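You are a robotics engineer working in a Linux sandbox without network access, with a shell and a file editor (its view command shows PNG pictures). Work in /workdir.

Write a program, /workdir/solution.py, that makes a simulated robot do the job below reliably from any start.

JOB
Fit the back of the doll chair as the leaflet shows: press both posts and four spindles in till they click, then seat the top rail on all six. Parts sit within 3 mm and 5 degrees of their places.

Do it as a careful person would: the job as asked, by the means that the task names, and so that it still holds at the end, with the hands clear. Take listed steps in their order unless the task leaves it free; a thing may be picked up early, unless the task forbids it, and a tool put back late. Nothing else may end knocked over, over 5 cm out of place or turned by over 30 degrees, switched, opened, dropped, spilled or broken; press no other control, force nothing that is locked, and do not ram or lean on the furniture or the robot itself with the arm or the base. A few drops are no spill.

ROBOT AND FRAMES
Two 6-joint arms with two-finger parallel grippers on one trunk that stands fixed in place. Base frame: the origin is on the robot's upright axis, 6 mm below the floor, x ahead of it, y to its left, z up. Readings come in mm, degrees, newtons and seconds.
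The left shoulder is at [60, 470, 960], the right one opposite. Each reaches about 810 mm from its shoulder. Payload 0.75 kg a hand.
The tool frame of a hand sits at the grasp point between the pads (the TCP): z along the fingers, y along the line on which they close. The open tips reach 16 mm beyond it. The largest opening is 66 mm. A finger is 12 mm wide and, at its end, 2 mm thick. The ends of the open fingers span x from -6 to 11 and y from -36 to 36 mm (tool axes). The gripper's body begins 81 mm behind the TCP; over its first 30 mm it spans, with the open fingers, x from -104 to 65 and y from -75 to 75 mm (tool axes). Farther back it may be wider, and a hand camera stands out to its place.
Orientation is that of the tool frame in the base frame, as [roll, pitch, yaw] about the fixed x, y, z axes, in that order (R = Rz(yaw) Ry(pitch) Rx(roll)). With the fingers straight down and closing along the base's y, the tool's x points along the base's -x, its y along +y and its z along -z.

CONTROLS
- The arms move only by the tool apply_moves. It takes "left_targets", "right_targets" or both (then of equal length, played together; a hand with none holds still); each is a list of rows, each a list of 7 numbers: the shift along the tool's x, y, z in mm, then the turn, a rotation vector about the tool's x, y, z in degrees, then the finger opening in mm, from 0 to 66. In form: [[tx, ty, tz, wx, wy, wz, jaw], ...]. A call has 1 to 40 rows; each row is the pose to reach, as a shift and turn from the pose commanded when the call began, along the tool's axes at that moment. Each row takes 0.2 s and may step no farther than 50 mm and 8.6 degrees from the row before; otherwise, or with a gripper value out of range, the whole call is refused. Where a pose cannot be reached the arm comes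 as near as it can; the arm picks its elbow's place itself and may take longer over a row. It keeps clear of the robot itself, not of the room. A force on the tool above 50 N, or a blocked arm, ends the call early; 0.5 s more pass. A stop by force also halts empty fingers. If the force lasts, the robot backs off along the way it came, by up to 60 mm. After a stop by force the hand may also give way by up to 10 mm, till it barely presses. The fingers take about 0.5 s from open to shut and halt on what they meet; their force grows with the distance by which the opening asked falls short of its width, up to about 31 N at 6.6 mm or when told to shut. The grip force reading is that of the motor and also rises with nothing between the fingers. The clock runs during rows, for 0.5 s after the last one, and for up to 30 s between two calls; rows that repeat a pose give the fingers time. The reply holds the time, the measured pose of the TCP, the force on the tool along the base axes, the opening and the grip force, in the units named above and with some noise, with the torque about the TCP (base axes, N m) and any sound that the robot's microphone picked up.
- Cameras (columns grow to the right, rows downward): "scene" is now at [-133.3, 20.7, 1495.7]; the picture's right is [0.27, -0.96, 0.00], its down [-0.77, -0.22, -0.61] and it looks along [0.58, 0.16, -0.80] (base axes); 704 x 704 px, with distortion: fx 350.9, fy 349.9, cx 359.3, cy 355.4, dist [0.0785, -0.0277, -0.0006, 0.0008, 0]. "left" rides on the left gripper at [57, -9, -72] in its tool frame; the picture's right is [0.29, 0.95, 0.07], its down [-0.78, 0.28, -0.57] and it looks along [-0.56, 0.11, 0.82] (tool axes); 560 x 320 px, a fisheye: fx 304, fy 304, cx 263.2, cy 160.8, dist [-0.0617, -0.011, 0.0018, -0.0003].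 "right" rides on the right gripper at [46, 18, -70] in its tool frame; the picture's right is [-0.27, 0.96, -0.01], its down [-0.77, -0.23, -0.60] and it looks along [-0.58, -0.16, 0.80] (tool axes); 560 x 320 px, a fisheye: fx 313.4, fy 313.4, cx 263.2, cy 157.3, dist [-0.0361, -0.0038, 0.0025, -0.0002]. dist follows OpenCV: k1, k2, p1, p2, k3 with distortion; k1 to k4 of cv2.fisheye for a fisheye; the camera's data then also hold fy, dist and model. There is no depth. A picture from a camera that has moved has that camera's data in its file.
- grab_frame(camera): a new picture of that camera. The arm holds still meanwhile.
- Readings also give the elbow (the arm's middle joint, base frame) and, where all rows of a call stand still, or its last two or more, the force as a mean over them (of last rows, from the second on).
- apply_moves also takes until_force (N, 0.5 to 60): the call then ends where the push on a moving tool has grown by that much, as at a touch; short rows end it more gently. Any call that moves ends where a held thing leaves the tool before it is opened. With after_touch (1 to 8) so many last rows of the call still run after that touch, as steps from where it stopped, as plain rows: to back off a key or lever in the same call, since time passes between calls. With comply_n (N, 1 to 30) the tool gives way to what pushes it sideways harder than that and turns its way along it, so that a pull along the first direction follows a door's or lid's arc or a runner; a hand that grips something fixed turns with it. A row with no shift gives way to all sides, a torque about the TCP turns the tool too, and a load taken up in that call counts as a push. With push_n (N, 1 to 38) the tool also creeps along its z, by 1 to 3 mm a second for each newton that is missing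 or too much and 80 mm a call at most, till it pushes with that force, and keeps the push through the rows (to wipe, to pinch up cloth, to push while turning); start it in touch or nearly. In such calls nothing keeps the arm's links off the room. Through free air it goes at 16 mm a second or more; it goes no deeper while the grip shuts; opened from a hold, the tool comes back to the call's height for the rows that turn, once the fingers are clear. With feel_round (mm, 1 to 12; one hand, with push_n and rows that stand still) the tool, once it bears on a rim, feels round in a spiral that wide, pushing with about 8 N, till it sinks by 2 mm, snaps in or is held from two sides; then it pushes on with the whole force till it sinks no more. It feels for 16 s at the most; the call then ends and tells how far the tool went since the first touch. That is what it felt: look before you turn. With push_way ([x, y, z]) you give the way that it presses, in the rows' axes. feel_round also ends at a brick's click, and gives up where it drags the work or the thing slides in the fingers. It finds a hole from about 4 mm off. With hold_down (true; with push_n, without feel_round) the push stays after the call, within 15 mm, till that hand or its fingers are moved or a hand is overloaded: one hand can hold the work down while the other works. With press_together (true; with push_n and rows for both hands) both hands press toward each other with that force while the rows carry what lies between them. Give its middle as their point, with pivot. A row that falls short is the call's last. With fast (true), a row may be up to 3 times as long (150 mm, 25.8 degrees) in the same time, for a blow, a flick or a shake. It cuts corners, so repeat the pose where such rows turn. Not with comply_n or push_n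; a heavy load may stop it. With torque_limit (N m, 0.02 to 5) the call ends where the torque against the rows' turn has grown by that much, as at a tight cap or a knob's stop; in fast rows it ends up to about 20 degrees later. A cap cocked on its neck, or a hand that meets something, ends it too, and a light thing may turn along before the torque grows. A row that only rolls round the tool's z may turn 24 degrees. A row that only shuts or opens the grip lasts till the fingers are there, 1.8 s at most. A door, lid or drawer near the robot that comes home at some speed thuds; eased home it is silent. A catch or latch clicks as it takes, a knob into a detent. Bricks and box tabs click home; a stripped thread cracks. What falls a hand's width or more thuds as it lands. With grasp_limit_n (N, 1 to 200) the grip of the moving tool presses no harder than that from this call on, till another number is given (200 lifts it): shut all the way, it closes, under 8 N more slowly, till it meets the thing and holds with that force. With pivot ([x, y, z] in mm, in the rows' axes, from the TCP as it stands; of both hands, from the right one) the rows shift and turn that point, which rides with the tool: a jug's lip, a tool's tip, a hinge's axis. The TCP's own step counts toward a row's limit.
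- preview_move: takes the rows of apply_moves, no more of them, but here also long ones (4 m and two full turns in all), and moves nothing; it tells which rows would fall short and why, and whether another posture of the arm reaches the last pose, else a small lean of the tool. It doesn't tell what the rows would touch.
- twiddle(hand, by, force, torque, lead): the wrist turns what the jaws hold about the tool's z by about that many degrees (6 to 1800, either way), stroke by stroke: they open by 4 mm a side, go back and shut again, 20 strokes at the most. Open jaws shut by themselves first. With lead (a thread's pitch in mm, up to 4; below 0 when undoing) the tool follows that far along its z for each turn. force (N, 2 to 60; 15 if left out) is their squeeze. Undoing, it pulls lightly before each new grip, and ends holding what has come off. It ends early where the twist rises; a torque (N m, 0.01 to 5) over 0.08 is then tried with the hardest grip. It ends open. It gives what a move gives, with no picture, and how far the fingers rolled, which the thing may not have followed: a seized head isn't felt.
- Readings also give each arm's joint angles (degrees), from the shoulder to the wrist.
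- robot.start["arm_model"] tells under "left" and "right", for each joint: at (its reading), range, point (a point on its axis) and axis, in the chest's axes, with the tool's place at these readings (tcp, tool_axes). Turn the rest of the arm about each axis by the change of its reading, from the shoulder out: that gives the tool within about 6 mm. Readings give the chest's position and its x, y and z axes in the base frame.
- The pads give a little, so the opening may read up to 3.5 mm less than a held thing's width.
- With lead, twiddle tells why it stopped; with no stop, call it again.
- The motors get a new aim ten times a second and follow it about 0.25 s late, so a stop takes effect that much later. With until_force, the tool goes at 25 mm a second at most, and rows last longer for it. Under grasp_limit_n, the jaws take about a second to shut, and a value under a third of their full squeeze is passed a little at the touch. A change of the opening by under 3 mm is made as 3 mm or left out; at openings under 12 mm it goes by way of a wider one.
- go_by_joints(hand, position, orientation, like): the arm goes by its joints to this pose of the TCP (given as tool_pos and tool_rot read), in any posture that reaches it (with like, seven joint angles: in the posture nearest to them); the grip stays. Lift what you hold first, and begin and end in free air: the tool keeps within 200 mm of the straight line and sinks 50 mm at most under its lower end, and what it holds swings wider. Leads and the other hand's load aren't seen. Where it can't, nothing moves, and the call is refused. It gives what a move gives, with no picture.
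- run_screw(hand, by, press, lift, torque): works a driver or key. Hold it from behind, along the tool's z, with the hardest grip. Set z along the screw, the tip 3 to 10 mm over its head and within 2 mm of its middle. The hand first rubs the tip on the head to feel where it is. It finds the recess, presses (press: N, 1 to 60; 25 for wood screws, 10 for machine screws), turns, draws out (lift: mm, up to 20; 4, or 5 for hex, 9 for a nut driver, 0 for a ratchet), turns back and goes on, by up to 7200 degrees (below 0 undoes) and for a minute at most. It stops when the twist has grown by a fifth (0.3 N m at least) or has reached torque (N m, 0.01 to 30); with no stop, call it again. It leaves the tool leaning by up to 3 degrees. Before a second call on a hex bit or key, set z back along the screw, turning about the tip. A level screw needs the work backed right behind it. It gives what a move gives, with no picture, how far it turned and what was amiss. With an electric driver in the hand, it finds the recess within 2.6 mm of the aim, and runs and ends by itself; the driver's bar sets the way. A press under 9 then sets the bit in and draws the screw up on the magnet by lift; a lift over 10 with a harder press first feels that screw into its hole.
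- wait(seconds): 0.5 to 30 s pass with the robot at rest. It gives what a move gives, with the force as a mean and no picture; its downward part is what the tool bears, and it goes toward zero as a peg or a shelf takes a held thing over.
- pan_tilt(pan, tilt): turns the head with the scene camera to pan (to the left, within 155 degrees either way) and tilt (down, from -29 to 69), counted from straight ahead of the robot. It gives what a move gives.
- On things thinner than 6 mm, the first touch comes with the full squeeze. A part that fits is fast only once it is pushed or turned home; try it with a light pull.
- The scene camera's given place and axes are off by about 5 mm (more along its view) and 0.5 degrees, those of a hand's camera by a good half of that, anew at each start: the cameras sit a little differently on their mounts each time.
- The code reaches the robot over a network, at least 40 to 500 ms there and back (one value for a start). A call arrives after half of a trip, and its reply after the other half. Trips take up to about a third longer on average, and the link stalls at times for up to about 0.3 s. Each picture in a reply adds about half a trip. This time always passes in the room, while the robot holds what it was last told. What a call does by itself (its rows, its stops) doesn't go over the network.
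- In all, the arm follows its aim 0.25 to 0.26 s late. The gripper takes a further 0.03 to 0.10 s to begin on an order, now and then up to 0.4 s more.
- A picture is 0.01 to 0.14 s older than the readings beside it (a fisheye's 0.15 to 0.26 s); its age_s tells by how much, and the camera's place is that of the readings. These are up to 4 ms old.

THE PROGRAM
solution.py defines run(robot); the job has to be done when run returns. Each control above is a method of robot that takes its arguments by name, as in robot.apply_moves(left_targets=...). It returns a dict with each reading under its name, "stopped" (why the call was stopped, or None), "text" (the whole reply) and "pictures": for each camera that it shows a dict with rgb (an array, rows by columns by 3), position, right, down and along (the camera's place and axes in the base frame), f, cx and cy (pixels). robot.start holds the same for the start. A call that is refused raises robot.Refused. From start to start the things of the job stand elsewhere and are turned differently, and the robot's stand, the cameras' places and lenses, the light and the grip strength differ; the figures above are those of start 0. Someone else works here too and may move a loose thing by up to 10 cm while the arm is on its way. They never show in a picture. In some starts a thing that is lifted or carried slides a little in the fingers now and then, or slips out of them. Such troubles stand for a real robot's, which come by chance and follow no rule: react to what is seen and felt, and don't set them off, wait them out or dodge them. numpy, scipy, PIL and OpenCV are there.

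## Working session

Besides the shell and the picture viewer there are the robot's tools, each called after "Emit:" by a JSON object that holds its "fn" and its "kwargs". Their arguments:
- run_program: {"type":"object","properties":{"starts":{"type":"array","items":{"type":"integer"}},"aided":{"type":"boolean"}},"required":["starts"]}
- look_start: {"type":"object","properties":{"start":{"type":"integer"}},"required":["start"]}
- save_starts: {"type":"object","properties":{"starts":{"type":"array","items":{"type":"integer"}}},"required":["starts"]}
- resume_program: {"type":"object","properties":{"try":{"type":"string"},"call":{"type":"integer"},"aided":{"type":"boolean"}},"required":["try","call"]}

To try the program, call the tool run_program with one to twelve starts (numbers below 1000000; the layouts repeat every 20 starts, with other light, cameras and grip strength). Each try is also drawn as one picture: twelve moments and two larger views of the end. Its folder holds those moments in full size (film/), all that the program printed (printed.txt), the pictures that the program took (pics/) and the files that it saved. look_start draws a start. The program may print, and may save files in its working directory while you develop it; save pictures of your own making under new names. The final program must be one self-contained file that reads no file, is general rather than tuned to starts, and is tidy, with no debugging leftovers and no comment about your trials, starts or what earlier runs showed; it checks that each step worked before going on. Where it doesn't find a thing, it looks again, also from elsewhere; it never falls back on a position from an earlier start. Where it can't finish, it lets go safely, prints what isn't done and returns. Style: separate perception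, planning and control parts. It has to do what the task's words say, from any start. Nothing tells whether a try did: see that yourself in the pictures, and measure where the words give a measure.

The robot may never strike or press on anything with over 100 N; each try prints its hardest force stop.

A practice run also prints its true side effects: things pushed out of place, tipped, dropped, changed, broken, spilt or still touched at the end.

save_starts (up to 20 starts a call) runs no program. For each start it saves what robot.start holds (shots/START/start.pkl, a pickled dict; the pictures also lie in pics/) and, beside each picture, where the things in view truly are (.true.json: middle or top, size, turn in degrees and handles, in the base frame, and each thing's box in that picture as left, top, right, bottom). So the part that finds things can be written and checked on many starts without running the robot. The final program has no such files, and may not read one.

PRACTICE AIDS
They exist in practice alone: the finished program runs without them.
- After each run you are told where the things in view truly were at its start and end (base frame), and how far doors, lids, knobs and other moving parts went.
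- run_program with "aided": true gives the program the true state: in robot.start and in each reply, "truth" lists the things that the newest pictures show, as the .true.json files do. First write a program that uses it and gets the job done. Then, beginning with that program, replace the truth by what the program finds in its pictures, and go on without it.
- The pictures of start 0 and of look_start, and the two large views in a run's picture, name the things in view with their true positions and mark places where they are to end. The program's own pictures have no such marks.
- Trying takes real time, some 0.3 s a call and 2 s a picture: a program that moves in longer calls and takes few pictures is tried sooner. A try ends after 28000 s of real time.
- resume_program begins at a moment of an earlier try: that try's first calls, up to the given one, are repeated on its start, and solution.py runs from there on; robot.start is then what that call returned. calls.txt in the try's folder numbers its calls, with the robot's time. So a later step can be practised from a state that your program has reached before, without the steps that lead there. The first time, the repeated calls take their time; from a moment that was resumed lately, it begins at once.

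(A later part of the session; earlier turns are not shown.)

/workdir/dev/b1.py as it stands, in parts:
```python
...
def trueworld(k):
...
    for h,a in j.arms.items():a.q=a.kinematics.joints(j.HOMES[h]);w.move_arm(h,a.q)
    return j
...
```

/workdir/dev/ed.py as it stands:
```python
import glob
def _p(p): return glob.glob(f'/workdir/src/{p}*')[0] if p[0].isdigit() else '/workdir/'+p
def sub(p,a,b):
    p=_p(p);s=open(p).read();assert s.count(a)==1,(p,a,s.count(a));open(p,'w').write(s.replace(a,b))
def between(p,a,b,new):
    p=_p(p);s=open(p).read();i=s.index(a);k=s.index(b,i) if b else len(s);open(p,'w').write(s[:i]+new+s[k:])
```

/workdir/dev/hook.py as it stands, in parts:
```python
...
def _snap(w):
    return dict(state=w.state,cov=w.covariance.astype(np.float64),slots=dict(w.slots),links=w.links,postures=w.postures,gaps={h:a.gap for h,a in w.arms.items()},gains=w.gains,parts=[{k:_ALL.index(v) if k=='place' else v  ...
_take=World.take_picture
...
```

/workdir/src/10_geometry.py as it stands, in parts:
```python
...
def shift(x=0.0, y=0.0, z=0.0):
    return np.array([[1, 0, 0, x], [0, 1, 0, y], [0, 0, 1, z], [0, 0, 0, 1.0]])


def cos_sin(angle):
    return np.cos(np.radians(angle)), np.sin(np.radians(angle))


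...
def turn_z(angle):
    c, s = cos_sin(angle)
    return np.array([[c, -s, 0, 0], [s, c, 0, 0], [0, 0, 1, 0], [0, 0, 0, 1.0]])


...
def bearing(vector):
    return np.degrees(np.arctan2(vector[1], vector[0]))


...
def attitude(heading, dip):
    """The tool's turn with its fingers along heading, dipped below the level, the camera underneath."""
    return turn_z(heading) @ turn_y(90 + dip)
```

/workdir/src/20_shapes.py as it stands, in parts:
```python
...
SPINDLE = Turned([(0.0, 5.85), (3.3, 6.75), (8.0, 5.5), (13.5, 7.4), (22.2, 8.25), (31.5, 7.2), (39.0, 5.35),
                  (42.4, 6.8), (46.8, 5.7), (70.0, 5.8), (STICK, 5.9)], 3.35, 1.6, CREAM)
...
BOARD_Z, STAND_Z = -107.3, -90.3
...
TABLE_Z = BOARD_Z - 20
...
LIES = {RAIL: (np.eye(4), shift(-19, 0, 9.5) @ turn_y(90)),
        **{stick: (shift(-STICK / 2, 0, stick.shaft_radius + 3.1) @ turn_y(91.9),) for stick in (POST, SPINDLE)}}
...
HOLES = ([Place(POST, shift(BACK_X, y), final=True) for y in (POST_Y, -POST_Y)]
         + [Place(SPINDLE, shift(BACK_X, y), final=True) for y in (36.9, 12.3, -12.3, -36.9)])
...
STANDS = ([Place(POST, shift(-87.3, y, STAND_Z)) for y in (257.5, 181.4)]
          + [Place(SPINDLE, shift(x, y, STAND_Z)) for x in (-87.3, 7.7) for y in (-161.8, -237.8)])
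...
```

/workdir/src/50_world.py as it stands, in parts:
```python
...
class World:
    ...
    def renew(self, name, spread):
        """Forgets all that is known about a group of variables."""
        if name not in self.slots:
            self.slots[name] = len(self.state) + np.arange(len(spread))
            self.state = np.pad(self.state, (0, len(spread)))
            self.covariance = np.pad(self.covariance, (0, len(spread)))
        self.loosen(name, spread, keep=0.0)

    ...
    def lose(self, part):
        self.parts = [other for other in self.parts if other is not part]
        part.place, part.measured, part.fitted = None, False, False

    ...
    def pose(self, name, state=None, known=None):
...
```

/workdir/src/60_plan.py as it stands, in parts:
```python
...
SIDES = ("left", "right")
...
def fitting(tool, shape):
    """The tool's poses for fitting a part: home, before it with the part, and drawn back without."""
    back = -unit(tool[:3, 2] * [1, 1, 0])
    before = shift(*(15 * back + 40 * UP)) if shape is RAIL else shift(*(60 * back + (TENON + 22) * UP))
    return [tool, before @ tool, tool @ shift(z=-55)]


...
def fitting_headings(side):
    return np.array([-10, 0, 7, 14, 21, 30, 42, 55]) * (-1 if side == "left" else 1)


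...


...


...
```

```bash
        known = cv2.dilate(self.drawn(outlines, 0, self.picture.size), np.ones((3, 3), np.uint8))
        return np.where(known, 0.4 * likeness, likeness)

    def find_part(self, part, near, radius):
        """Finds a part in one of its places, or lying about within radius of near. Tells whether it did."""
        world, likeness, clouds = self.world, self.unexplained(part), [part.shape.wire(40)]
        back = inverse(self.board)

        def plausible(point, margin):
            point, level = carry(back, [point]), carry(back, point)[2]
            under = [block for block in SUPPORTS if abs(block.corners[:, 2].max() - level) < 1]
            return (np.linalg.norm((point - carry(back, near))[0, :2]) < radius + margin
                    and min(block.distance(point) for block in under) < margin
                    and min(BOARD.distance(point + 1 * UP), LEAFLET_SPACE.distance(point + 60 * UP) + 40) > -margin)

        lies = [(carry(self.board, level * UP)[2], turn_z(yaw) @ self.size @ lie)
                for level in (0, STAND_Z, BOARD_Z, TABLE_Z) for lie in LIES[part.shape] for yaw in range(0, 180, 6)]
        found = [(score, (back @ pose, None)) for score, pose in self.sweep(likeness, clouds, lies, plausible)]
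        padded = np.pad(likeness.astype(np.float32), self.BORDER)
        found += [(self.slide(padded, self.outlines(clouds, self.board @ place.pose), 2)[0], (place.pose, place))
                  for place in world.free_places(part.shape, STANDS + HOLES + [CREST])]
        guesses = self.best_of(found)
        if part.shape is not RAIL:  # a silhouette hardly tells a stick's ends apart
            swap = inverse(LIES[part.shape][0]) @ turn_z(180) @ LIES[part.shape][0]
            guesses += [(pose @ swap, None) for pose, place in guesses if place is None]
        trials = [copy.copy(world) for _ in guesses]
        for trial, (pose, place) in zip(trials, guesses):
            trial.put(part, "board", pose, (0.5, 0.5, 2, 1, 1, 0) if place else (5, 5, 0.3, 0.3, 0.3, 4),
                      about=shift(*carry(pose, part.middle)))
        best = self.choose(trials, {part.name})
        if best is not None:
            part.place, part.leeway, part.measured = guesses[best][1], (8, 8, 6, 6, 6, 6), False
        return best is not None


def set_out_kit(world):
    """Enters the chair and the sticks in their stands, and gives all parts. Board and rail remain to be found."""
    world.link("board", None, np.eye(4), np.zeros(7))
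    world.link("chair", "board", np.eye(4), (0.4, 0.4, 0, 0, 0, 0.15))
    for number, stand in enumerate(STANDS):
        part = Part(f"post {number + 1}" if stand.shape is POST else f"spindle {number - 1}", stand.shape)
        world.put_in_place(part, stand, stand.pose, 0.15)
    return world.parts + [Part("top rail", RAIL)]


''')
# ---- plan
between('60','# grasp: the pose','def tool_for','''# grasp: the pose of the point PINCH between the fingers in the part's frame; place: where the part is to go.
Step = namedtuple("Step", "cost part side grasp place")


''')
between('60','def seat_of','def fitting_headings','')
sub('60','''class Choices:''','''def room_to_work(world, side, *leave_out, extra=()):
    """The room of one arm once the other one has made way."""
    return Room(world, side, {OTHER[side] + " hand", OTHER[side] + " fingers", *leave_out}, extra)


def cheapest(steps):
    return min((step for step in steps if step.cost < np.inf), key=lambda step: step.cost, default=None)


class Choices:''')
between('60','        filled = [part.hole','        for method in','''        self.holes = world.free_places(self.shape, HOLES)
        later = [(hole, self.shape, world.pose("chair") @ hole.pose) for hole in self.holes]
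        self.rooms = {side: room_to_work(world, side, extra=later) for side in SIDES}
''')
sub('60','self.world.pose("chair") @ seat_of(hole)','self.world.pose("chair") @ hole.pose')
sub('60','''        for part, hole in itertools.product((part for part in self.parts if part in parts), holes):
''','''        for part, hole in itertools.product(self.parts, self.holes):
            if part not in parts or hole not in holes:
                continue
''')
sub('60','Step(cost, part, hole, side, self.grasp(grip, heading))','Step(cost, part, side, self.grasp(grip, heading), hole)')
between('60','    def next_step','def lookouts','''    def next_step(self):
        return cheapest([self.best_step(frozenset(self.parts), frozenset(self.holes))])


def best_grasp(room, pose, grasps, tools, gap):
    """The cost of the best of these grasps on a part at pose, and that grasp."""
    cost, index = Choices(room, {index: room.visit(tools(tool_for(pose, grasp)), gap)
                                 for index, grasp in enumerate(grasps)}).best()
    return cost, grasps[index or 0]


def plan_raising(world, stick):
    """The step that takes a fallen stick from above and stands it in a free stand, or None."""
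    pose, gap, steps = world.pose(stick.name), OPEN_GAP[stick.shape], []
    for side in SIDES:
        room = room_to_work(world, side, stick.name)
        for height, dip in itertools.product((56, 68, 80), (4, 13, 22, 30)):
            cosine, sine = cos_sin(dip)
            depth = (stick.shape.shaft_radius - 0.3 - 5 * sine) / cosine
            grasps = [shift(z=height) @ attitude(bearing(-pose[2, :2]) + turn, dip)
                      @ shift(z=depth + PINCH[2] - FINGER_CORNER[2]) for turn in range(0, 360, 20)]
            cost = best_grasp(room, pose, grasps[:1], taking, gap)[0] + height / 25 - dip / 20
            steps += [Step(cost + best_grasp(room, world.pose("board") @ stand.pose, grasps, taking, gap)[0],
                           stick, side, grasps[0], stand)
                      for stand in world.free_places(stick.shape, STANDS) if cost < np.inf]
    return cheapest(steps)


def plan_pressing(world, stick):
    """The step that brings a hand to the upper tenon of a stick that stands loose in its hole, or None."""
    pose, steps = world.pose(stick.name), []
    for side in SIDES:
        grasps = [inverse(pose) @ on_shoulder(attitude(heading, dip), pose, 3) @ shift(*PINCH)
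                  for heading in bearing(world.pose("chair")[:3, 0]) + fitting_headings(side) for dip in (30, 40, 50)]
        cost, grasp = best_grasp(room_to_work(world, side, stick.name), pose, grasps, taking, TENON_GAP)
        steps.append(Step(cost, stick, side, grasp, stick.place))
    return cheapest(steps)


def plan_rail(world, rail):
    """The next step for the rail: straight onto the sticks, or to a rest from which a better grasp gets it there."""
    rooms = {side: room_to_work(world, side, rail.name) for side in SIDES}
    by_faces = [(along / 8 + ((dip - 55) / 30) ** 2, shift(0, -along, 27 - along / 10) @ attitude(90, dip))
                for dip in range(18, 91, 8) for along in (0, 12, 24, 36)]
    by_edges = [(np.inf, shift(0, along, 17.5) @ attitude(lean, 0) @ turn_z(roll) @ shift(z=-4))
                for along in (42, -42) for lean in (-20, 0, 20) for roll in (90, -90)]
    holds = [(side, *hold) for side in SIDES for hold in by_faces + by_edges]

    def table(pose, tools=taking, gap=None):
        costs, grasps = zip(*(best_grasp(rooms[side], pose, [grasp, turn_z(180) @ grasp], tools,
                                         gap or opening(rail, grasp)) for side, _, grasp in holds))
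        return np.array(costs), grasps

    take, grasps = table(world.pose(rail.name))
    seat = table(world.pose("chair") @ CREST.pose, lambda tool: fitting(tool, RAIL), 30)[0]
    seat += [awkwardness for _, awkwardness, _ in holds]
    totals = {CREST: take + seat}
    if totals[CREST].min() > 6:
        for rest in RAIL_RESTS:
            there = table(world.pose("chair") @ rest.pose)[0]
            totals[rest] = take + there + 4 + abs(rest.pose[1, 3]) / 30 + (there + seat).min()
    return cheapest(Step(cost, rail, hold[0], grasp, place)
                    for place, costs in totals.items() for cost, hold, grasp in zip(costs, holds, grasps))


def plan_step(world, parts):
    """What to do next about these parts of one shape, going by where they are now, or None."""
    for part in parts:
        if part.shape is RAIL:
            return plan_rail(world, part)
        if part.place not in STANDS:
            return plan_pressing(world, part) if part.place else plan_raising(world, part)
    return StickPlanner(world, parts).next_step()


def placing(tool, place):
    """The tool's poses for bringing a part to a place: there, before it with the part, and drawn back without."""
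    there, before, lifted = taking(tool)
    return fitting(tool, place.shape) if place.final else [there, lifted, before]


def plan_seating(world, side, places):
    """Of these places, the one that best suits the grasp as it has turned out, and the part's pose there."""
    room, part = room_to_work(world, side), world.held_by(side)
    hold = world.relative(side, part.name)
    visits = {}
    for place in places:
        headings = fitting_headings(side) if place.final else np.arange(0, 360, 15)
        for turn in (0, 180) if part.shape is RAIL else headings + 90 - bearing(hold[:3, 1]):
            tool = rigid(world.pose("chair") @ place.pose @ turn_z(turn) @ hold)
            visits[place, turn] = room.visit(placing(tool, place), room.gap, spare=0.5)
    cost, best = Choices(room, visits).best()
    return (best[0], best[0].pose @ turn_z(best[1])) if cost < np.inf else None


''')
sub('60','''RAIL_RESTS = [shift(x, 0, 0) @ turn_z(yaw) for x, yaw in ((-48, 0), (-30, 0), (-30, 20), (-30, -20))]
''','')
sub('60','''LIFT = 38.0
''','''TENON_GAP, EDGEWISE_GAP = 20, 58
LIFT = 38.0
''')
sub('60','''def taking(tool):''','''def opening(part, grasp):
    """How far the fingers are opened on their way to a grasp."""
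    if part.place in HOLES:
        return TENON_GAP
    return EDGEWISE_GAP if abs(grasp[2, 1]) > 0.5 else OPEN_GAP[part.shape]


def taking(tool):''')
sub('60','def plan_watch(world, side, part, points, keep_free):\n    """Postures from which the free hand would best measure points of a part','def plan_watch(world, side, part, keep_free):\n    """Postures from which the free hand would best measure the mates of a part')
sub('60','world.slopes(part.name, "chair", points)','world.slopes(part.name, "chair", part.mates)')
sub('60','np.mean(points, axis=0))','part.mates.mean(axis=0))')
sub('60','{other.name for other in world.parts if other.fitted}','{other.name for other in world.fixed_parts()}')
# ---- arm
sub('70','''    def __init__(self, robot, side, report):
        self.robot, self.side, self.report = robot, side, report
        self.kinematics = Kinematics(side)
        self.read(robot.start)
''','''    def __init__(self, side, start, call):
        self.side, self.call, self.kinematics = side, call, Kinematics(side)
        self.read(start)
''')
between('70','        reply = self.robot.go_by_joints(','    def play','''        reply = self.call("go_by_joints", hand=self.side, position=tool[:3, 3].tolist(),
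                          orientation=Rotation.from_matrix(tool[:3, :3]).as_euler("xyz", degrees=True).tolist(),
                          like=np.insert(q, 2, 0).tolist())
        self.finish(reply, q)

    def finish(self, reply, command):
        self.command = self.q if reply["stopped"] else command
        if reply["stopped"]:
            raise Trouble(reply["stopped"])

''')
sub('70','self.robot.apply_moves(**{self.side + "_targets": rows})','self.call("apply_moves", **{self.side + "_targets": rows})')
sub('70','self.command, self.jaw = None,','self.command, self.jaw = self.q,')
sub('70','self.jaw = jaw\n','self.jaw = min(jaw, 66.0)\n')
E
python e5.py; cat > /workdir/src/80_job.py <<'E'
# ======================================================================================
# Control, part 2: moving and looking
# ======================================================================================


class Worker:
    """The robot's two arms and three cameras, tied to what is known of the world."""

    HOMES = {"left": shift(330, 340, 1110) @ attitude(-35, 65), "right": shift(330, -340, 1110) @ attitude(35, 65)}
    HEAD_TURNS = ((10, 45), (35, 45), (-25, 45), (5, 62))
    NOOKS = ((-10, 210), (-10, -200), (-140, 0), (110, 0), (-200, 230), (-200, -230), (0, 400), (0, -400))

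    def __init__(self, robot):
        self.robot, self.clicked = robot, False
        self.arms = {side: Arm(side, robot.start, self.call) for side in SIDES}
        self.world = World(self.arms, robot.start["pictures"])

    def call(self, control, **arguments):
        """Calls one of the robot's controls and takes in its readings and sounds."""
        try:
            reply = getattr(self.robot, control)(**arguments)
        except self.robot.Refused as refusal:
            raise Trouble(f"{control} was refused: {refusal}") from refusal
        self.clicked |= bool(re.search(r"^heard.*(snap|click)", reply["text"], re.MULTILINE))
        if "left_tool_pos" in reply:
            for side, arm in self.arms.items():
                arm.read(reply)
                self.world.move_arm(side, arm.q)
        return reply

    def travel(self, side, postures):
        """Goes through free air to the first of the postures to which there is a way. Tells whether there was one."""
        arm, room = self.arms[side], Room(self.world, side)
        for q in postures:
            route = q is not None and room.route(arm.q, q)
            if route:
                arm.glide(route, 3.8)
                self.check_hold(side, 1.0)
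                return True
        return False

    def travel_to(self, side, tool):
        if not self.travel(side, [Room(self.world, side).joints(tool)]):
            raise Trouble(f"there is no free way for the {side} arm")

    def go_home(self, side):
        arm = self.arms[side]
        if np.abs(arm.q - arm.kinematics.joints(self.HOMES[side])).max() > 12:
            self.travel_to(side, self.HOMES[side])

    def make_way(self):
        """Sends both arms home, the one with more room round it first."""
        for side in sorted(SIDES, key=lambda side: -self.world.pose(side)[2, 3]):
            self.go_home(side)

    def slide(self, side, tool, pace=1.2, touching=False):
        """Moves the tool in a straight line."""
        postures = Room(self.world, side).line(self.world.pose(side), tool)
        if not postures:
            raise Trouble(f"the {side} arm is at the end of its reach")
        self.arms[side].glide(postures, pace, touching)
        self.check_hold(side, 2.0 if touching else 0.3)

    def back_off(self, side):
        self.slide(side, self.world.pose(side) @ shift(z=-55), 1.5)

    def check_hold(self, side, shaking):
        """Makes sure that a held part is still between the fingers, and allows for its having slid there."""
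        held = self.world.held_by(side)
        if held and self.arms[side].gap < 4:
            raise Trouble(f"{held.name} has left the fingers")
        if held:
            self.world.loosen(held.name, shaking * np.array([0.4, 0.1, 0.4, 0.3, 1.0, 0.3]))

    def settle(self, side, tool, points, tolerance, tries=8):
        """Corrects the arm till the points, given in the tool's frame, are level within tolerance."""
        q = Room(self.world, side).joints(tool)
        for attempt in range(tries):
            miss = carry(tool, points) - carry(self.world.pose(side), points)
            if q is None or (np.linalg.norm(miss[:, :2], axis=1).max() < tolerance * (1 + attempt / tries)
                             and np.abs(miss[:, 2]).max() < 1.6):
                break
            self.arms[side].follow([q])

    def photograph(self, camera):
        self.world.take_picture(camera, self.call("grab_frame", camera=camera)["pictures"][camera])

    def overview(self):
        """Takes a picture from the head. Gives a copy of the world to try it on, so that it isn't counted twice."""
        self.photograph("scene")
        return copy.copy(self.world)

    def look(self, side, part=None):
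        """Takes a picture from a hand and fits the kit, then the part. Gives the last fit."""
        self.photograph(side)
        fit = self.world.match_kit(side, part)
        if fit is False and self.overview().match_kit("scene", part) is False:
            raise Trouble("the chair is not where it was")
        return self.world.match_part(side, part) if part else fit

    def take_lookout(self, side, postures):
        """Brings a free hand, wide open, to one of the first postures that give a new view."""
        arm = self.arms[side]
        if arm.gap < 60:
            arm.grip(66)
        return self.travel(side, [q for q in postures if np.abs(q - arm.q).max() > 10][:4])

    def watch(self, side, part, keep_free=()):
        """Looks at a part's mates from where the free hand sees them best."""
        if self.arms[side].gap < 60:
            self.arms[side].grip(66)
        if self.take_lookout(side, plan_watch(self.world, side, part, keep_free)):
            return self.look(side, part)
        return None

    def peer_at(self, target, side=None):
        """Brings a hand's camera over a point, the nearer hand's if none is named. Gives the hand, or None."""
        side = side or min(SIDES, key=lambda side: np.linalg.norm(target - self.arms[side].kinematics.shoulder))
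        self.go_home(OTHER[side])
        return side if self.take_lookout(side, plan_peering(self.world, side, target)) else None

    def head_views(self):
        """Searches in pictures from the head, turned this way and that."""
        for turn in (None, *self.HEAD_TURNS):
            if turn:
                self.call("pan_tilt", pan=turn[0], tilt=turn[1])
                self.world.loosen("scene camera", (1, 1, 1, 0.1, 0.1, 0.1))
            self.photograph("scene")
            yield Search(self.world, "scene")

    def locate_kit(self, known_height):
        if not any(search.find_kit(known_height) for search in self.head_views()):
            raise Trouble("the chair is not to be seen")

    def locate(self, part):
        """Looks for a part from the head, and with a hand where the head saw it; failing that, in all nooks."""
        world = self.world

        def hints():
            if part in world.parts:
                yield carry(world.pose(part.name), part.middle), 40
            self.make_way()
            for search in itertools.islice(self.head_views(), 2):
                if search.find_part(part, world.pose("board")[:3, 3], 600):
                    yield carry(world.pose(part.name), part.middle), 40
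                    break
            for nook in self.NOOKS:
                yield carry(world.pose("board"), (*nook, BOARD_Z)), 220

        for target, radius in hints():
            side = self.peer_at(target)
            world.lose(part)
            if side and self.inspect(side, part, target, radius):
                return
        raise Trouble(f"{part.name} is not to be seen")

    def inspect(self, side, part, near, radius):
        """Searches a hand's view for a part and measures it again from elsewhere. Tells whether it is there."""
        self.look(side)
        if not Search(self.world, side).find_part(part, near, radius):
            return False
        side = self.peer_at(carry(self.world.pose(part.name), part.middle))
        part.measured = not side or self.look(side, part) is not False
        if not part.measured:
            self.world.lose(part)
        return part.measured


# ======================================================================================
# Control, part 3: the job
# ======================================================================================


class Job(Worker):
    """Fits the posts, the spindles and the rail, one step at a time, each planned from how things are by then."""

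    PATIENCE = 6
    PROUD = 1.3  # how high a stick stands in its hole before it clicks

    def __init__(self, robot):
        super().__init__(robot)
        for side in SIDES:
            self.world.match(side, {side + " fingers"})
        self.parts = set_out_kit(self.world)
        self.surveyed, self.step = False, None

    def survey(self):
        """Finds the kit from the head, then measures it, and each arm against it, with the hands' cameras."""
        world = self.world
        for side, arm in self.arms.items():
            arm.jump(arm.kinematics.joints(self.HOMES[side]))
        self.locate_kit(known_height=False)
        self.spot_loose_parts()
        for side in reversed(SIDES):
            for _ in range(3):
                if self.peer_at(world.pose("chair")[:3, 3], side):
                    self.photograph(side)
                    world.match(side, {side + " fingers"})
                    if world.match_kit(side):
                        break
            else:
                raise Trouble(f"the {side} hand doesn't see the chair")
        self.surveyed = True

    def spot_loose_parts(self):
        """Checks in the head's latest picture that loose parts lie where they did, and searches it for the rest."""
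        world = self.world
        for part in self.parts:
            if part in world.parts and not part.place and part not in map(world.held_by, SIDES):
                if copy.copy(world).match("scene", {part.name}) is False:
                    world.lose(part)
            if part not in world.parts:
                Search(world, "scene").find_part(part, world.pose("board")[:3, 3], 450)

    def review(self):
        """Makes sure from the head that nothing has been moved."""
        if not self.overview().match_kit("scene"):
            self.make_way()
            if not self.overview().match_kit("scene"):
                self.locate_kit(known_height=True)
        self.spot_loose_parts()

    def approach(self, step):
        """Brings the open fingers round a part, looking twice on the way."""
        world, side, part = self.world, step.side, step.part

        def poses():
            return taking(tool_for(world.pose(part.name), step.grasp))

        def check():
            if self.look(side, part) is False:
                world.lose(part)
                raise Trouble(f"{part.name} is not where it was")

        self.go_home(OTHER[side])
        self.arms[side].grip(opening(part, step.grasp))
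        self.travel_to(side, poses()[1])
        check()
        self.slide(side, poses()[0] @ shift(z=-8), 1.8)
        check()
        self.slide(side, poses()[0])
        self.settle(side, poses()[0], [PINCH], 1.0, 4)

    def pick_up(self, side, part):
        world, arm = self.world, self.arms[side]
        arm.grip(0)
        world.put_in_hand(part, side, PINCH)
        self.check_hold(side, 0.0)
        self.slide(side, shift(z=LIFT) @ world.pose(side), 0.8, touching=True)
        world.loosen("board", (0.3, 0.3, 0, 0, 0, 0.08, 0))
        self.look(side, part)

    def holding(self, side, seat, height, offset=(0, 0)):
        """The tool's pose that holds its part this high over the seat."""
        world = self.world
        return rigid(world.pose("chair") @ shift(*offset, height) @ seat
                     @ world.relative(side, world.held_by(side).name))

    def misses(self, part, seat):
        """How far the part's mates are from their places, in the chair's frame."""
        return carry(self.world.relative(part.name, "chair"), part.mates) - carry(seat, part.mates)

    def measure(self, side, place, seat):
        """Looks at the held part with its own hand, then with the other till its mates are well known."""
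        world, part = self.world, self.world.held_by(side)
        self.look(side, part)
        for _ in range(4):
            self.watch(OTHER[side], part, placing(self.holding(side, seat, 0), place)[::2])
            if world.doubt(world.slopes(part.name, "chair", part.mates)) < (0.5 if place.final else 1.0):
                break

    def bring(self, side, place, seat):
        """Carries the held part to just over its seat."""
        self.go_home(OTHER[side])
        self.travel_to(side, placing(self.holding(side, seat, 0), place)[1])
        self.look(side, self.world.held_by(side))
        self.slide(side, self.holding(side, seat, TENON + 8))

    def enter(self, side, place, seat):
        """Lowers the held part into its seat; if it lands on a rim, lifts it and aims again."""
        world, part = self.world, self.world.held_by(side)
        for offset in ((0, 0), (0, 0), (0, 0), (1, 0), (-1, 0), (0, 1), (0, -1)):
            self.measure(side, place, seat)
            self.slide(side, self.holding(side, seat, TENON + 3, offset), 0.5)
            for _ in range(3):
                points = carry(world.relative(part.name, side), part.mates)
                self.settle(side, self.holding(side, seat, TENON + 3, offset), points, 0.5)
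                self.look(OTHER[side], part)
                if np.linalg.norm(self.misses(part, seat)[:, :2] - offset, axis=1).max() < 0.9:
                    break
            self.slide(side, self.holding(side, seat, 2.0, offset), 0.3, touching=True)
            self.look(OTHER[side], part)
            heights = self.misses(part, seat)[:, 2]
            if self.clicked or heights.max() < 7:
                return
            self.slide(side, shift(z=TENON + 5 - heights.min()) @ world.pose(side), 0.5, touching=True)
        raise Trouble(f"{part.name} doesn't go in")

    def press(self, side, tool, most):
        """Presses down harder and harder, keeping the tool over its place, till a click or a force of most."""
        world, arm, room = self.world, self.arms[side], Room(self.world, side)
        for push in range(4, int(1.5 * most), 3):
            if self.clicked or world.pose(side)[2, 3] < tool[2, 3] - 4:
                break
            q = room.joints(shift(z=world.pose(side)[2, 3] - 1.5 - tool[2, 3]) @ tool)
            arm.lean(np.zeros(6) if q is None or arm.force[2] > 30 else q - arm.q, push)
            if arm.force[2] > most:
                break
        arm.relax()
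        world.loosen("board", (0.3, 0.3, 0, 0, 0, 0.08, 0))
        world.loosen("chair", (0.3, 0.3, 0, 0, 0, 0.15))

    def press_on_shoulder(self, side, stick):
        """Takes a stick by its upper tenon, where the fingers can't slide down, and presses it home."""
        world, arm = self.world, self.arms[side]
        gap, start = arm.jaw, world.pose(side)
        for height in (2.5, 4.5, 6.5):
            tool = on_shoulder(start, world.pose(stick.name), height)
            self.slide(side, tool, 0.6)
            self.settle(side, tool, [FINGER_CORNER], 0.8, 5)
            arm.grip(0)
            on_tenon = 3 < arm.gap < 2 * stick.shape.tenon_radius + 2
            if on_tenon:
                self.press(side, shift(z=-height - 2) @ tool, 41)
            arm.grip(gap)
            if on_tenon:
                return

    def let_go(self, side, place, seat):
        arm, part = self.arms[side], self.world.held_by(side)
        proud = self.PROUD if place in HOLES and not self.clicked else 0.0
        self.world.put_in_place(part, place, shift(z=proud) @ seat)
        arm.grip(arm.gap + (4.5 if place in HOLES else 14))

    def deliver(self, side, places):
        """Puts the held part into the best of these places, or aside if the grasp suits none of them."""
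        world, part = self.world, self.world.held_by(side)
        plan = (plan_seating(world, side, places)
                or plan_seating(world, side, world.free_places(part.shape, STANDS + RAIL_RESTS)))
        if plan is None:
            raise Trouble(f"{part.name} sits too askew in the hand")
        place, seat = plan
        self.bring(side, place, seat)
        self.enter(side, place, seat)
        self.press(side, self.holding(side, seat, 0), 18 if place is CREST else 11 if place.final else 6)
        self.let_go(side, place, seat)

    def secure(self, side, part):
        """Makes a stick click if it hasn't yet, takes the hand away and checks how the part sits."""
        if part.place in HOLES and not self.clicked:
            self.press_on_shoulder(side, part)
        self.note_click()
        self.back_off(side)
        if part.place is CREST:
            part.fitted = self.rail_is_seated(part)
        if part.place.final and not part.fitted:
            raise Trouble(f"{part.name} hasn't gone home")

    def note_click(self):
        """A click shows that the stick at hand is home."""
        if self.clicked and self.step.place in HOLES:
            self.world.put_in_place(self.step.part, self.step.place, self.step.place.pose)
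            self.step.part.fitted = True
        self.clicked = False

    def rail_is_seated(self, rail):
        """Measures with both hands how high the rail's ends are over the posts' shoulders."""
        world = self.world
        world.loosen(rail.name, (0.5, 0.5, 3, 2, 1, 0.3))
        seen = [self.watch(side, rail) for side in SIDES]
        heights = carry(world.relative(rail.name, "chair"), rail.mates)[:, 2] - STICK
        rail.measured = any(seen)
        return rail.measured and np.abs(heights).max() < 2.2

    def advance(self, parts):
        """Does the next step for these parts of one shape."""
        if not self.surveyed:
            self.survey()
        self.review()
        if not any(map(self.world.held_by, SIDES)):
            for part in parts:
                if not part.measured:
                    self.locate(part)
            step = plan_step(self.world, parts)
            if step is None:
                raise Trouble(f"no hand can get at {parts[0].name} and bring it to its place")
            self.step = step
            self.approach(step)
            if step.part.place not in HOLES:
                self.pick_up(step.side, step.part)
        self.clicked = False
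        if self.world.held_by(self.step.side):
            self.deliver(self.step.side, [self.step.place])
        self.secure(self.step.side, self.step.part)

    def recover(self):
        """Gets the hands into free air after a trouble. A part that has left its hand counts as lost."""
        world = self.world
        self.note_click()
        for side, arm in self.arms.items():
            arm.relax()
            held = world.held_by(side)
            if held and arm.gap < 4:
                world.lose(held)
            if not world.held_by(side) and arm.jaw == 0:
                arm.grip(arm.gap + 4.5)
            if Room(world, side).clearance(arm.q) < 15:
                if world.held_by(side):
                    self.slide(side, shift(z=LIFT) @ world.pose(side), 0.8, touching=True)
                else:
                    self.back_off(side)

    def persist(self, action, *arguments):
        """Carries out an action, and after a trouble recovers and starts it anew. Tells whether it got through."""
        for attempt in range(self.PATIENCE):
            try:
                if attempt:
                    self.recover()
                action(*arguments)
                return True
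            except Trouble as trouble:
                print(f"Trouble: {trouble}.")
        return False

    def clear_away(self):
        """Puts aside what is still in a hand, and takes the arms away from the chair."""
        for side in SIDES:
            if self.world.held_by(side):
                self.deliver(side, [])
                self.back_off(side)
        self.make_way()

    def work(self):
        while parts := [part for part in self.parts if not part.fitted]:
            if not self.persist(self.advance, [part for part in parts if part.shape is parts[0].shape]):
                self.persist(self.recover)
                break
        self.persist(self.clear_away)
        left = ", ".join(part.name for part in self.parts if not part.fitted)
        print(f"Not fitted: {left}." if left else "All six sticks have clicked home and the top rail is seated.")


def run(robot):
    Job(robot).work()
E
cat >> /workdir/src/60_plan.py <<'E'
def plan_peering(world, side, target):
    """Postures from which a hand's camera has a free and easy view of a point from well above, best first."""
    room, lens = Room(world, side), world.relative(side + " camera", side)[:3, 3]
    former = world.pose(side + " camera")[:3, 3] - target

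    def cost(q):
        eye, back = carry(room.tool(q), lens), inverse(world.pose("chair"))
        hidden = SEAT.hides(carry(back, eye), carry(back, [target + 12 * UP]), 8)[0]
        return strain(q) + abs(q[3]) / 90 + 3 * hidden + 2 * (angle_between(eye - target, former) < 20)

    return sorted(lookouts(world, room, target, (260, 300, 350), 60), key=cost)


E
cat > e6.py <<'E'
from ed import *
sub('dev/hook.py','{a.hole},{a.side}','{_pl(a.place)},{a.side}')
sub('dev/hook.py','def _short(a):','''def _pl(p): return None if p is None else 'C' if p is CREST else 'h%d'%[0,5,1,2,3,4][HOLES.index(p)] if p in HOLES else 's%d'%STANDS.index(p) if p in STANDS else 'r%d'%RAIL_RESTS.index(p)
_ALL=HOLES+STANDS+RAIL_RESTS+[CREST,None]
def _short(a):
    if isinstance(a,Place): return _pl(a)
    if isinstance(a,list) and a and isinstance(a[0],(Part,Place)): return ','.join(map(_short,a))
    if callable(a): return a.__name__''')
sub('dev/hook.py',"parts=[{k:v for k,v in vars(p).items() if k!='shape'} for p in w.parts])","gains=w.gains,parts=[{k:_ALL.index(v) if k=='place' else v for k,v in vars(p).items() if k!='shape'} for p in w.parts])")
sub('dev/hook.py',"m=carry(C,Job.mates(part))\n            if np.abs(m[:,:2]).max()<110:\n                tgt=HOLES[[0,5]][np.argsort(-m[:,1])]+[0,0,STICK] if part.shape is RAIL else HOLES[np.abs(HOLES[:,1]-m[0,1]).argmin()]-[0,0,TENON]",
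 "m=carry(C,part.mates)\n            if par in SIDES or part.place not in STANDS:\n                tgt=min((carry(p.pose@turn_z(a),part.mates) for p in HOLES+STANDS+[CREST] for a in (0,180) if p.shape is part.shape),key=lambda t:np.linalg.norm(t-m))")
sub('dev/hook.py',"Job.mates(part)","part.mates")
sub('dev/hook.py',"'report','listen','photograph','look','allow_for_sliding',","'call','photograph','look','check_hold','head_views','overview','take_lookout','note_click','persist',")
sub('dev/hook.py',"'choose'): _trace","'choose') and (_c,_n)!=(Search,'slide'): _trace")
sub('dev/hook.py',"    if H.job is not None and w is H.job.world:","    if H.job is not None and w is not H.job.world and cam=='scene' and sys._getframe(1).f_code.co_name in('match_kit','spot_loose_parts'):_say(f'#{H.n} scene check',len(sought),_short(f))\n    if H.job is not None and w is H.job.world:")
sub('dev/hook.py',"import pickle,","import sys, pickle,")
sub('dev/lib.py',"np.r_[STANDS[:,0]+1j*STANDS[:,1],-1.6]","np.r_[[s.pose[0,3]+1j*s.pose[1,3] for s in STANDS],-1.6]")
sub('10','import itertools\n','import itertools\nimport re\n')
E
python e6.py; cat > b1.py <<'E'
# offline: kit search on start pictures + planning on true layouts
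from lib import *
def jigpose(t): return shift(*t[:3])@turn_z(t[3])@sized(t[4])
def pl(p): return None if p is None else 'C' if p is CREST else 'h%d'%[0,5,1,2,3,4][HOLES.index(p)] if p in HOLES else 's%d'%STANDS.index(p) if p in STANDS else 'r%d'%RAIL_RESTS.index(p)
class FR:
    def __init__(s,k): s.start=pickle.load(open(f'/workdir/shots/{k}/start.pkl','rb'))
def truerail(k): return [x for x in json.load(open(f'/workdir/shots/{k%20}/pics/000_scene.true.json'))['things'] if x['name']=='top rail'][0]
def trueworld(k):
    j=Job(FR(k));w=j.world;t=truejig(k);w.link('board',None,jigpose(t),(.3,.3,.3,0,0,.1,.001));r=truerail(k);p=carry(inverse(jigpose(t)),r['centre']);j.rail=j.parts[-1]
    w.put(j.rail,'board',shift(p[0],p[1],BOARD_Z)@turn_z(r['yaw']-90-t[3]),np.zeros(6))
    for h,a in j.arms.items():a.q=a.kinematics.joints(j.HOMES[h]);w.move_arm(h,a.q)
    return j
def ss(st): return 'NONE' if st is None else f"{st.side[0].upper()}{st.part.name[-1]}>{pl(st.place)} z{st.grasp[2,3]:.0f} y{st.grasp[1,3]:.0f} d{angle_between(st.grasp[:3,2],UP)-90:.0f} c{st.cost:.0f}"
if __name__=='__main__':
  rng=np.random.default_rng(1)
  for k in eval(sys.argv[2]):
    if sys.argv[1]=='find':
        j=Job(FR(k));w=j.world;t=time.time();ok=Search(w,'scene').find_kit(False);t1=time.time();B=w.pose('board');ok2=ok and Search(w,'scene').find_part(j.parts[-1],B[:3,3],450);r=truerail(k)
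        print(k,ok,np.r_[B[:3,3],bearing(B[:3,0]),np.linalg.norm(B[:3,0])]-truejig(k),ok2 and (carry(w.relative('top rail','board'),[0,0,19])-carry(inverse(jigpose(truejig(k))),r['centre']),round(wrapped(bearing(w.pose('top rail')[:3,1])-r['yaw'],180))),round(t1-t,1),round(time.time()-t1,1),flush=True)
    elif sys.argv[1]=='lying':
        out=[]
        for i in (0,3,6):
          j=trueworld(k);w=j.world
          for p,h in zip(j.parts[:i],HOLES):w.put_in_place(p,h,h.pose);p.fitted=True
          for x,y,z in ((60,190,BOARD_Z),(-135,0,BOARD_Z),(-20,0,0)):
            p=j.parts[i];w.lose(p);w.put(p,'board',shift(x,-y if i<6 else y,z)@shift(25*(i<6 and y>0))@turn_z(rng.uniform(0,360))@LIES[p.shape][-1],np.zeros(6));out.append(ss(plan_step(w,[p])))
        print(k,' | '.join(out),flush=True)
    else:
        j=trueworld(k);w=j.world;out=[];t=time.time()
        while P:=[p for p in j.parts if not p.fitted]:
            st=plan_step(w,[p for p in P if p.shape is P[0].shape]);out.append(ss(st))
            if st is None or len(out)>10:break
            w.put_in_place(st.part,st.place,st.place.pose);st.part.fitted=st.place.final
        print(k,' | '.join(out[5:]),round(time.time()-t),flush=True)
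E
(python b1.py find 'range(20)' > /tmp/p1 2>&1 & python b1.py lying 'range(0,20,2)' > /tmp/p2 2>&1; wait); cat /tmp/p1 /tmp/p2
```

```text
Traceback (most recent call last):
  File "/workdir/dev/b1.py", line 18, in <module>
    j=Job(FR(k));w=j.world;t=time.time();ok=Search(w,'scene').find_kit(False);t1=time.time();B=w.pose('board');ok2=ok and Search(w,'scene').find_part(j.parts[-1],B[:3,3],450);r=truerail(k)
                                                                                                                          ~~~~~~~~~~~~~~~~~~~~~~~~~~~^^^^^^^^^^^^^^^^^^^^^^^^^
  File "/workdir/src/55_search.py", line 129, in find_part
    trial.put(part, "board", pose, (0.5, 0.5, 2, 1, 1, 0) if place else (5, 5, 0.3, 0.3, 0.3, 4),
    ~~~~~~~~~^^^^^^^^^^^^^^^^^^^^^^^^^^^^^^^^^^^^^^^^^^^^^^^^^^^^^^^^^^^^^^^^^^^^^^^^^^^^^^^^^^^^
  File "/workdir/src/50_world.py", line 77, in put
    self.link(part.name, parent, rest, spread, about)
    ~~~~~~~~~^^^^^^^^^^^^^^^^^^^^^^^^^^^^^^^^^^^^^^^^
  File "/workdir/src/50_world.py", line 74, in link
    self.renew(name, spread)
    ~~~~~~~~~~^^^^^^^^^^^^^^
  File "/workdir/src/50_world.py", line 55, in renew
    self.loosen(name, spread, keep=0.0)
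    ~~~~~~~~~~~^^^^^^^^^^^^^^^^^^^^^^^^
  File "/workdir/src/50_world.py", line 60, in loosen
    factors[self.slots[name]], noise[self.slots[name]] = keep, spread
    ~~~~~~~^^^^^^^^^^^^^^^^^^
IndexError: index 103 is out of bounds for axis 0 with size 103
0 NONE | NONE | L1>s0 z59 y-0 d30 c7 | NONE | NONE | L2>s3 z59 y0 d30 c6 | NONE | Rl>r7 z18 y43 d0 c15 | Ll>r8 z18 y-43 d0 c24
2 NONE | NONE | L1>s0 z59 y0 d30 c7 | NONE | NONE | L2>s3 z71 y-0 d30 c9 | Ll>r6 z18 y-42 d0 c18 | Ll>r4 z18 y42 d0 c21 | Ll>r4 z18 y43 d0 c16
4 NONE | NONE | NONE | NONE | NONE | NONE | Ll>r4 z18 y42 d0 c19 | Ll>r6 z18 y-42 d0 c19 | Ll>r6 z18 y-43 d0 c20
6 NONE | NONE | NONE | NONE | NONE | NONE | Ll>r6 z18 y-43 d0 c15 | Ll>r6 z18 y-43 d0 c15 | NONE
8 NONE | NONE | L1>s0 z59 y0 d30 c8 | NONE | L2>s3 z59 y0 d30 c7 | NONE | Ll>r6 z18 y-43 d0 c15 | Ll>r4 z18 y43 d0 c14 | Ll>r6 z18 y-43 d0 c15
10 NONE | NONE | NONE | NONE | NONE | R2>s2 z83 y-0 d30 c11 | Ll>r6 z18 y-42 d0 c20 | Rl>r7 z18 y42 d0 c19 | Ll>r6 z18 y-42 d0 c18
12 NONE | NONE | NONE | NONE | NONE | L2>s3 z59 y0 d30 c7 | NONE | NONE | NONE
14 NONE | NONE | L1>s0 z59 y-0 d30 c7 | NONE | L2>s2 z58 y-0 d22 c10 | NONE | Ll>r4 z18 y42 d0 c19 | Rl>r7 z18 y42 d0 c19 | NONE
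16 NONE | NONE | NONE | NONE | NONE | NONE | NONE | NONE | Ll>r8 z18 y-43 d0 c20
18 NONE | NONE | L1>s0 z59 y0 d30 c7 | NONE | NONE | NONE | Ll>r4 z18 y43 d0 c22 | Rl>r7 z18 y42 d0 c25 | Rl>r9 z18 y43 d0 c21
```

```bash
cd /workdir/dev && python - <<'E'
from ed import *
sub('50','self.slots[name] = len(self.state) + np.arange(len(spread))','self.slots = {**self.slots, name: len(self.state) + np.arange(len(spread))}')
E
python b1.py find 'range(20)' > /tmp/p1 2>&1 &
cat > c11.py <<'E'
from b1 import *
for k in (4,10):
  j=trueworld(k);w=j.world;p=j.parts[3];w.lose(p)
  for side in SIDES:
    room=room_to_work(w,side,p.name)
    def G(h,dip,hd):
        c,s=cos_sin(dip);return shift(z=h)@attitude(hd,dip)@shift(z=(5.6-5*abs(s))/c-10.5)
    print(k,side,'stand',[(d,round(best_grasp(room,w.pose('board')@STANDS[3].pose,[G(68,d,t) for t in range(0,360,20)],taking,26)[0],1)) for d in (-10,0,10,20,30)],'hole',[(d,round(best_grasp(room,w.pose('board')@HOLES[3].pose,[G(68,d,t) for t in fitting_headings(side)],lambda t:fitting(t,SPINDLE),16)[0],1)) for d in (-20,-10,0,10,20,30)])
    for x,y,z in ((85,-190,BOARD_Z),(-135,0,BOARD_Z),(-20,0,0),(-140,-200,BOARD_Z),(0,-115,BOARD_Z),(-200,-100,TABLE_Z)):
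        o=[]
        for yaw in range(0,360,45):
            P=w.pose('board')@shift(x,y,z)@turn_z(yaw)@LIES[SPINDLE][0]
            o.append(''.join('#' if best_grasp(room,P,[G(68,d,bearing(-P[2,:2]))],taking,30)[0]<99 else '.' for d in (-20,-10,0,10,20,30)))
        print('  ',(x,y),*o)
E
python c11.py | sed 's/np.float64//g'; wait; cat /tmp/p1
```

```text
4 left stand [(-10, inf), (0, (inf)), (10, (8.6)), (20, (2.0)), (30, (0.9))] hole [(-20, (inf)), (-10, (inf)), (0, (inf)), (10, (2.5)), (20, (0.6)), (30, (0.2))]
   (85, -190) ...... ...... ...... ...... ...... ...... ...... ......
   (-135, 0) ...... ...... ...... ...... ..#... ...... ...... ......
   (-20, 0) ###... ###### .##### ...... .##### ###### ###... ##....
   (-140, -200) ...... ...... ...... ...... ...... ...... ...... ......
   (0, -115) ...... ...... ...... ...... ...... ...... ...... ......
   (-200, -100) ...... ...... ...... ...... #..... ...... ...... ......
4 right stand [(-10, inf), (0, (8.1)), (10, (1.8)), (20, (1.5)), (30, (1.2))] hole [(-20, (inf)), (-10, (inf)), (0, (inf)), (10, (1.8)), (20, (0.3)), (30, (0.1))]
   (85, -190) ...... ...... ...... ...... ...... ...... ...... #.....
   (-135, 0) ...... ...... ...... ...... ..#... ...... ...... ......
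   (-20, 0) ...... ...... ...... ...... .....# .....# ...### ......
   (-140, -200) #..... ...... ...... ...... .##... ...... ..#### ......
   (0, -115) ...... ...... ...... ...... ...... ...... ...... ......
   (-200, -100) ...... ...... ...... ...... #..... ...... ...... ......
10 left stand [(-10, inf), (0, (inf)), (10, (inf)), (20, (1.5)), (30, (0.9))] hole [(-20, (inf)), (-10, (inf)), (0, (inf)), (10, (5.3)), (20, (0.7)), (30, (0.3))]
   (85, -190) ...... ...... ...... ...... ...... ...... ...... ......
   (-135, 0) #..... ...... ...... ...... ..#... ...... ...... ......
   (-20, 0) ####.. ###### .##### .....# ###### ###### ###... ###...
   (-140, -200) ...... ...... ...... ...... ...... ...... ...... ......
   (0, -115) ...... ...... ...... ...... ...... ...... ...... ......
   (-200, -100) ...... ...... ...... ...... #..... ...... ...... ......
10 right stand [(-10, (inf)), (0, (2.6)), (10, (1.6)), (20, (1.4)), (30, (1.0))] hole [(-20, (inf)), (-10, (inf)), (0, (inf)), (10, (1.3)), (20, (0.4)), (30, (0.1))]
   (85, -190) ...... ...... ...... ...... ...... ...... ...... #.....
   (-135, 0) #..... ...... ...... ...... ..#... ...... ...... ......
   (-20, 0) ...... ...... ...... ...... ....## ...... ....## ......
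   (-140, -200) #..... ...... ...... ...... .##... ...... ..#### ......
   (0, -115) ...... ...... ...... ...... ...... ...... ...... ......
   (-200, -100) ...... ...... ...... ...... #..... ...... ...... ......
0 True [-7.1   2.76  8.8   0.36 -0.  ] (array([ 0.77,  0.1 , -0.55]), 0) 7.3 0.6
1 True [-7.07 -0.11  6.99  0.47 -0.01] (array([-0.99, -1.77, -0.57]), 1) 6.8 0.4
2 True [-27.07  -6.46  27.08   0.32  -0.04] (array([-1.62, -1.24, -0.02]), 1) 6.3 0.5
3 True [-6.38  5.56 22.48  0.11 -0.04] (array([1.1 , 0.36, 0.35]), 1) 7.7 0.5
4 True [-23.26  -2.25  24.46  -0.31  -0.04] (array([ 0.01, -0.37,  0.04]), 0) 6.9 0.5
5 True [13.46 -3.04 -8.54 -0.26  0.02] (array([ 3.29, -1.85, -0.52]), -1) 6.1 0.5
6 True [-12.01   1.24  12.98  -0.02  -0.03] (array([-1.2 , -0.46, -0.71]), 0) 5.6 0.5
7 True [  6.26  -2.2  -11.2   -0.16   0.02] (array([-1.66, -0.79, -0.6 ]), 0) 6.5 0.3
8 True [ 21.62  -1.62 -19.5   -0.15   0.02] (array([ 0.02, -0.56, -0.37]), 0) 6.5 0.5
9 True [-8.25 -4.56  8.12 -0.31 -0.01] (array([-0.56, -0.23, -0.44]), -1) 8.1 0.6
10 True [ 2.61 -1.83 -4.07  0.48 -0.  ] (array([-1.82, -0.53, -0.74]), 0) 6.6 0.4
11 True [-7.54 -2.15  9.51  0.22 -0.01] (array([-0.95, -0.58, -0.47]), 1) 6.4 0.5
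12 True [ 11.32   0.06 -18.9   -0.23   0.01] (array([-2.25, -0.39, -0.46]), 1) 5.6 0.4
13 True [ 15.07  -0.51 -16.63   0.53   0.02] (array([-2.53, -0.65,  0.39]), 0) 5.1 0.2
14 True [  5.15 -12.47  -4.16  -0.38  -0.01] (array([-0.46, -3.02, -0.08]), -1) 5.0 0.3
15 True [ 11.3    4.92 -15.63  -0.07   0.02] (array([-0.58, -0.45,  0.39]), -1) 4.9 0.4
16 True [-7.02 -6.2  -7.67 -0.   -0.  ] (array([-1.88, -0.79, -0.71]), 0) 6.1 0.4
17 True [-24.75   2.49  18.46   0.51  -0.04] (array([-0.76, -1.01, -0.49]), 1) 4.9 0.4
18 True [  1.02   0.71 -10.45  -0.09  -0.  ] (array([ 0.07, -0.98,  0.63]), -1) 5.9 0.5
19 True [-6.05  2.43  9.39  0.19 -0.01] (array([-0.19, -0.91, -0.42]), 0) 5.3 0.3
```

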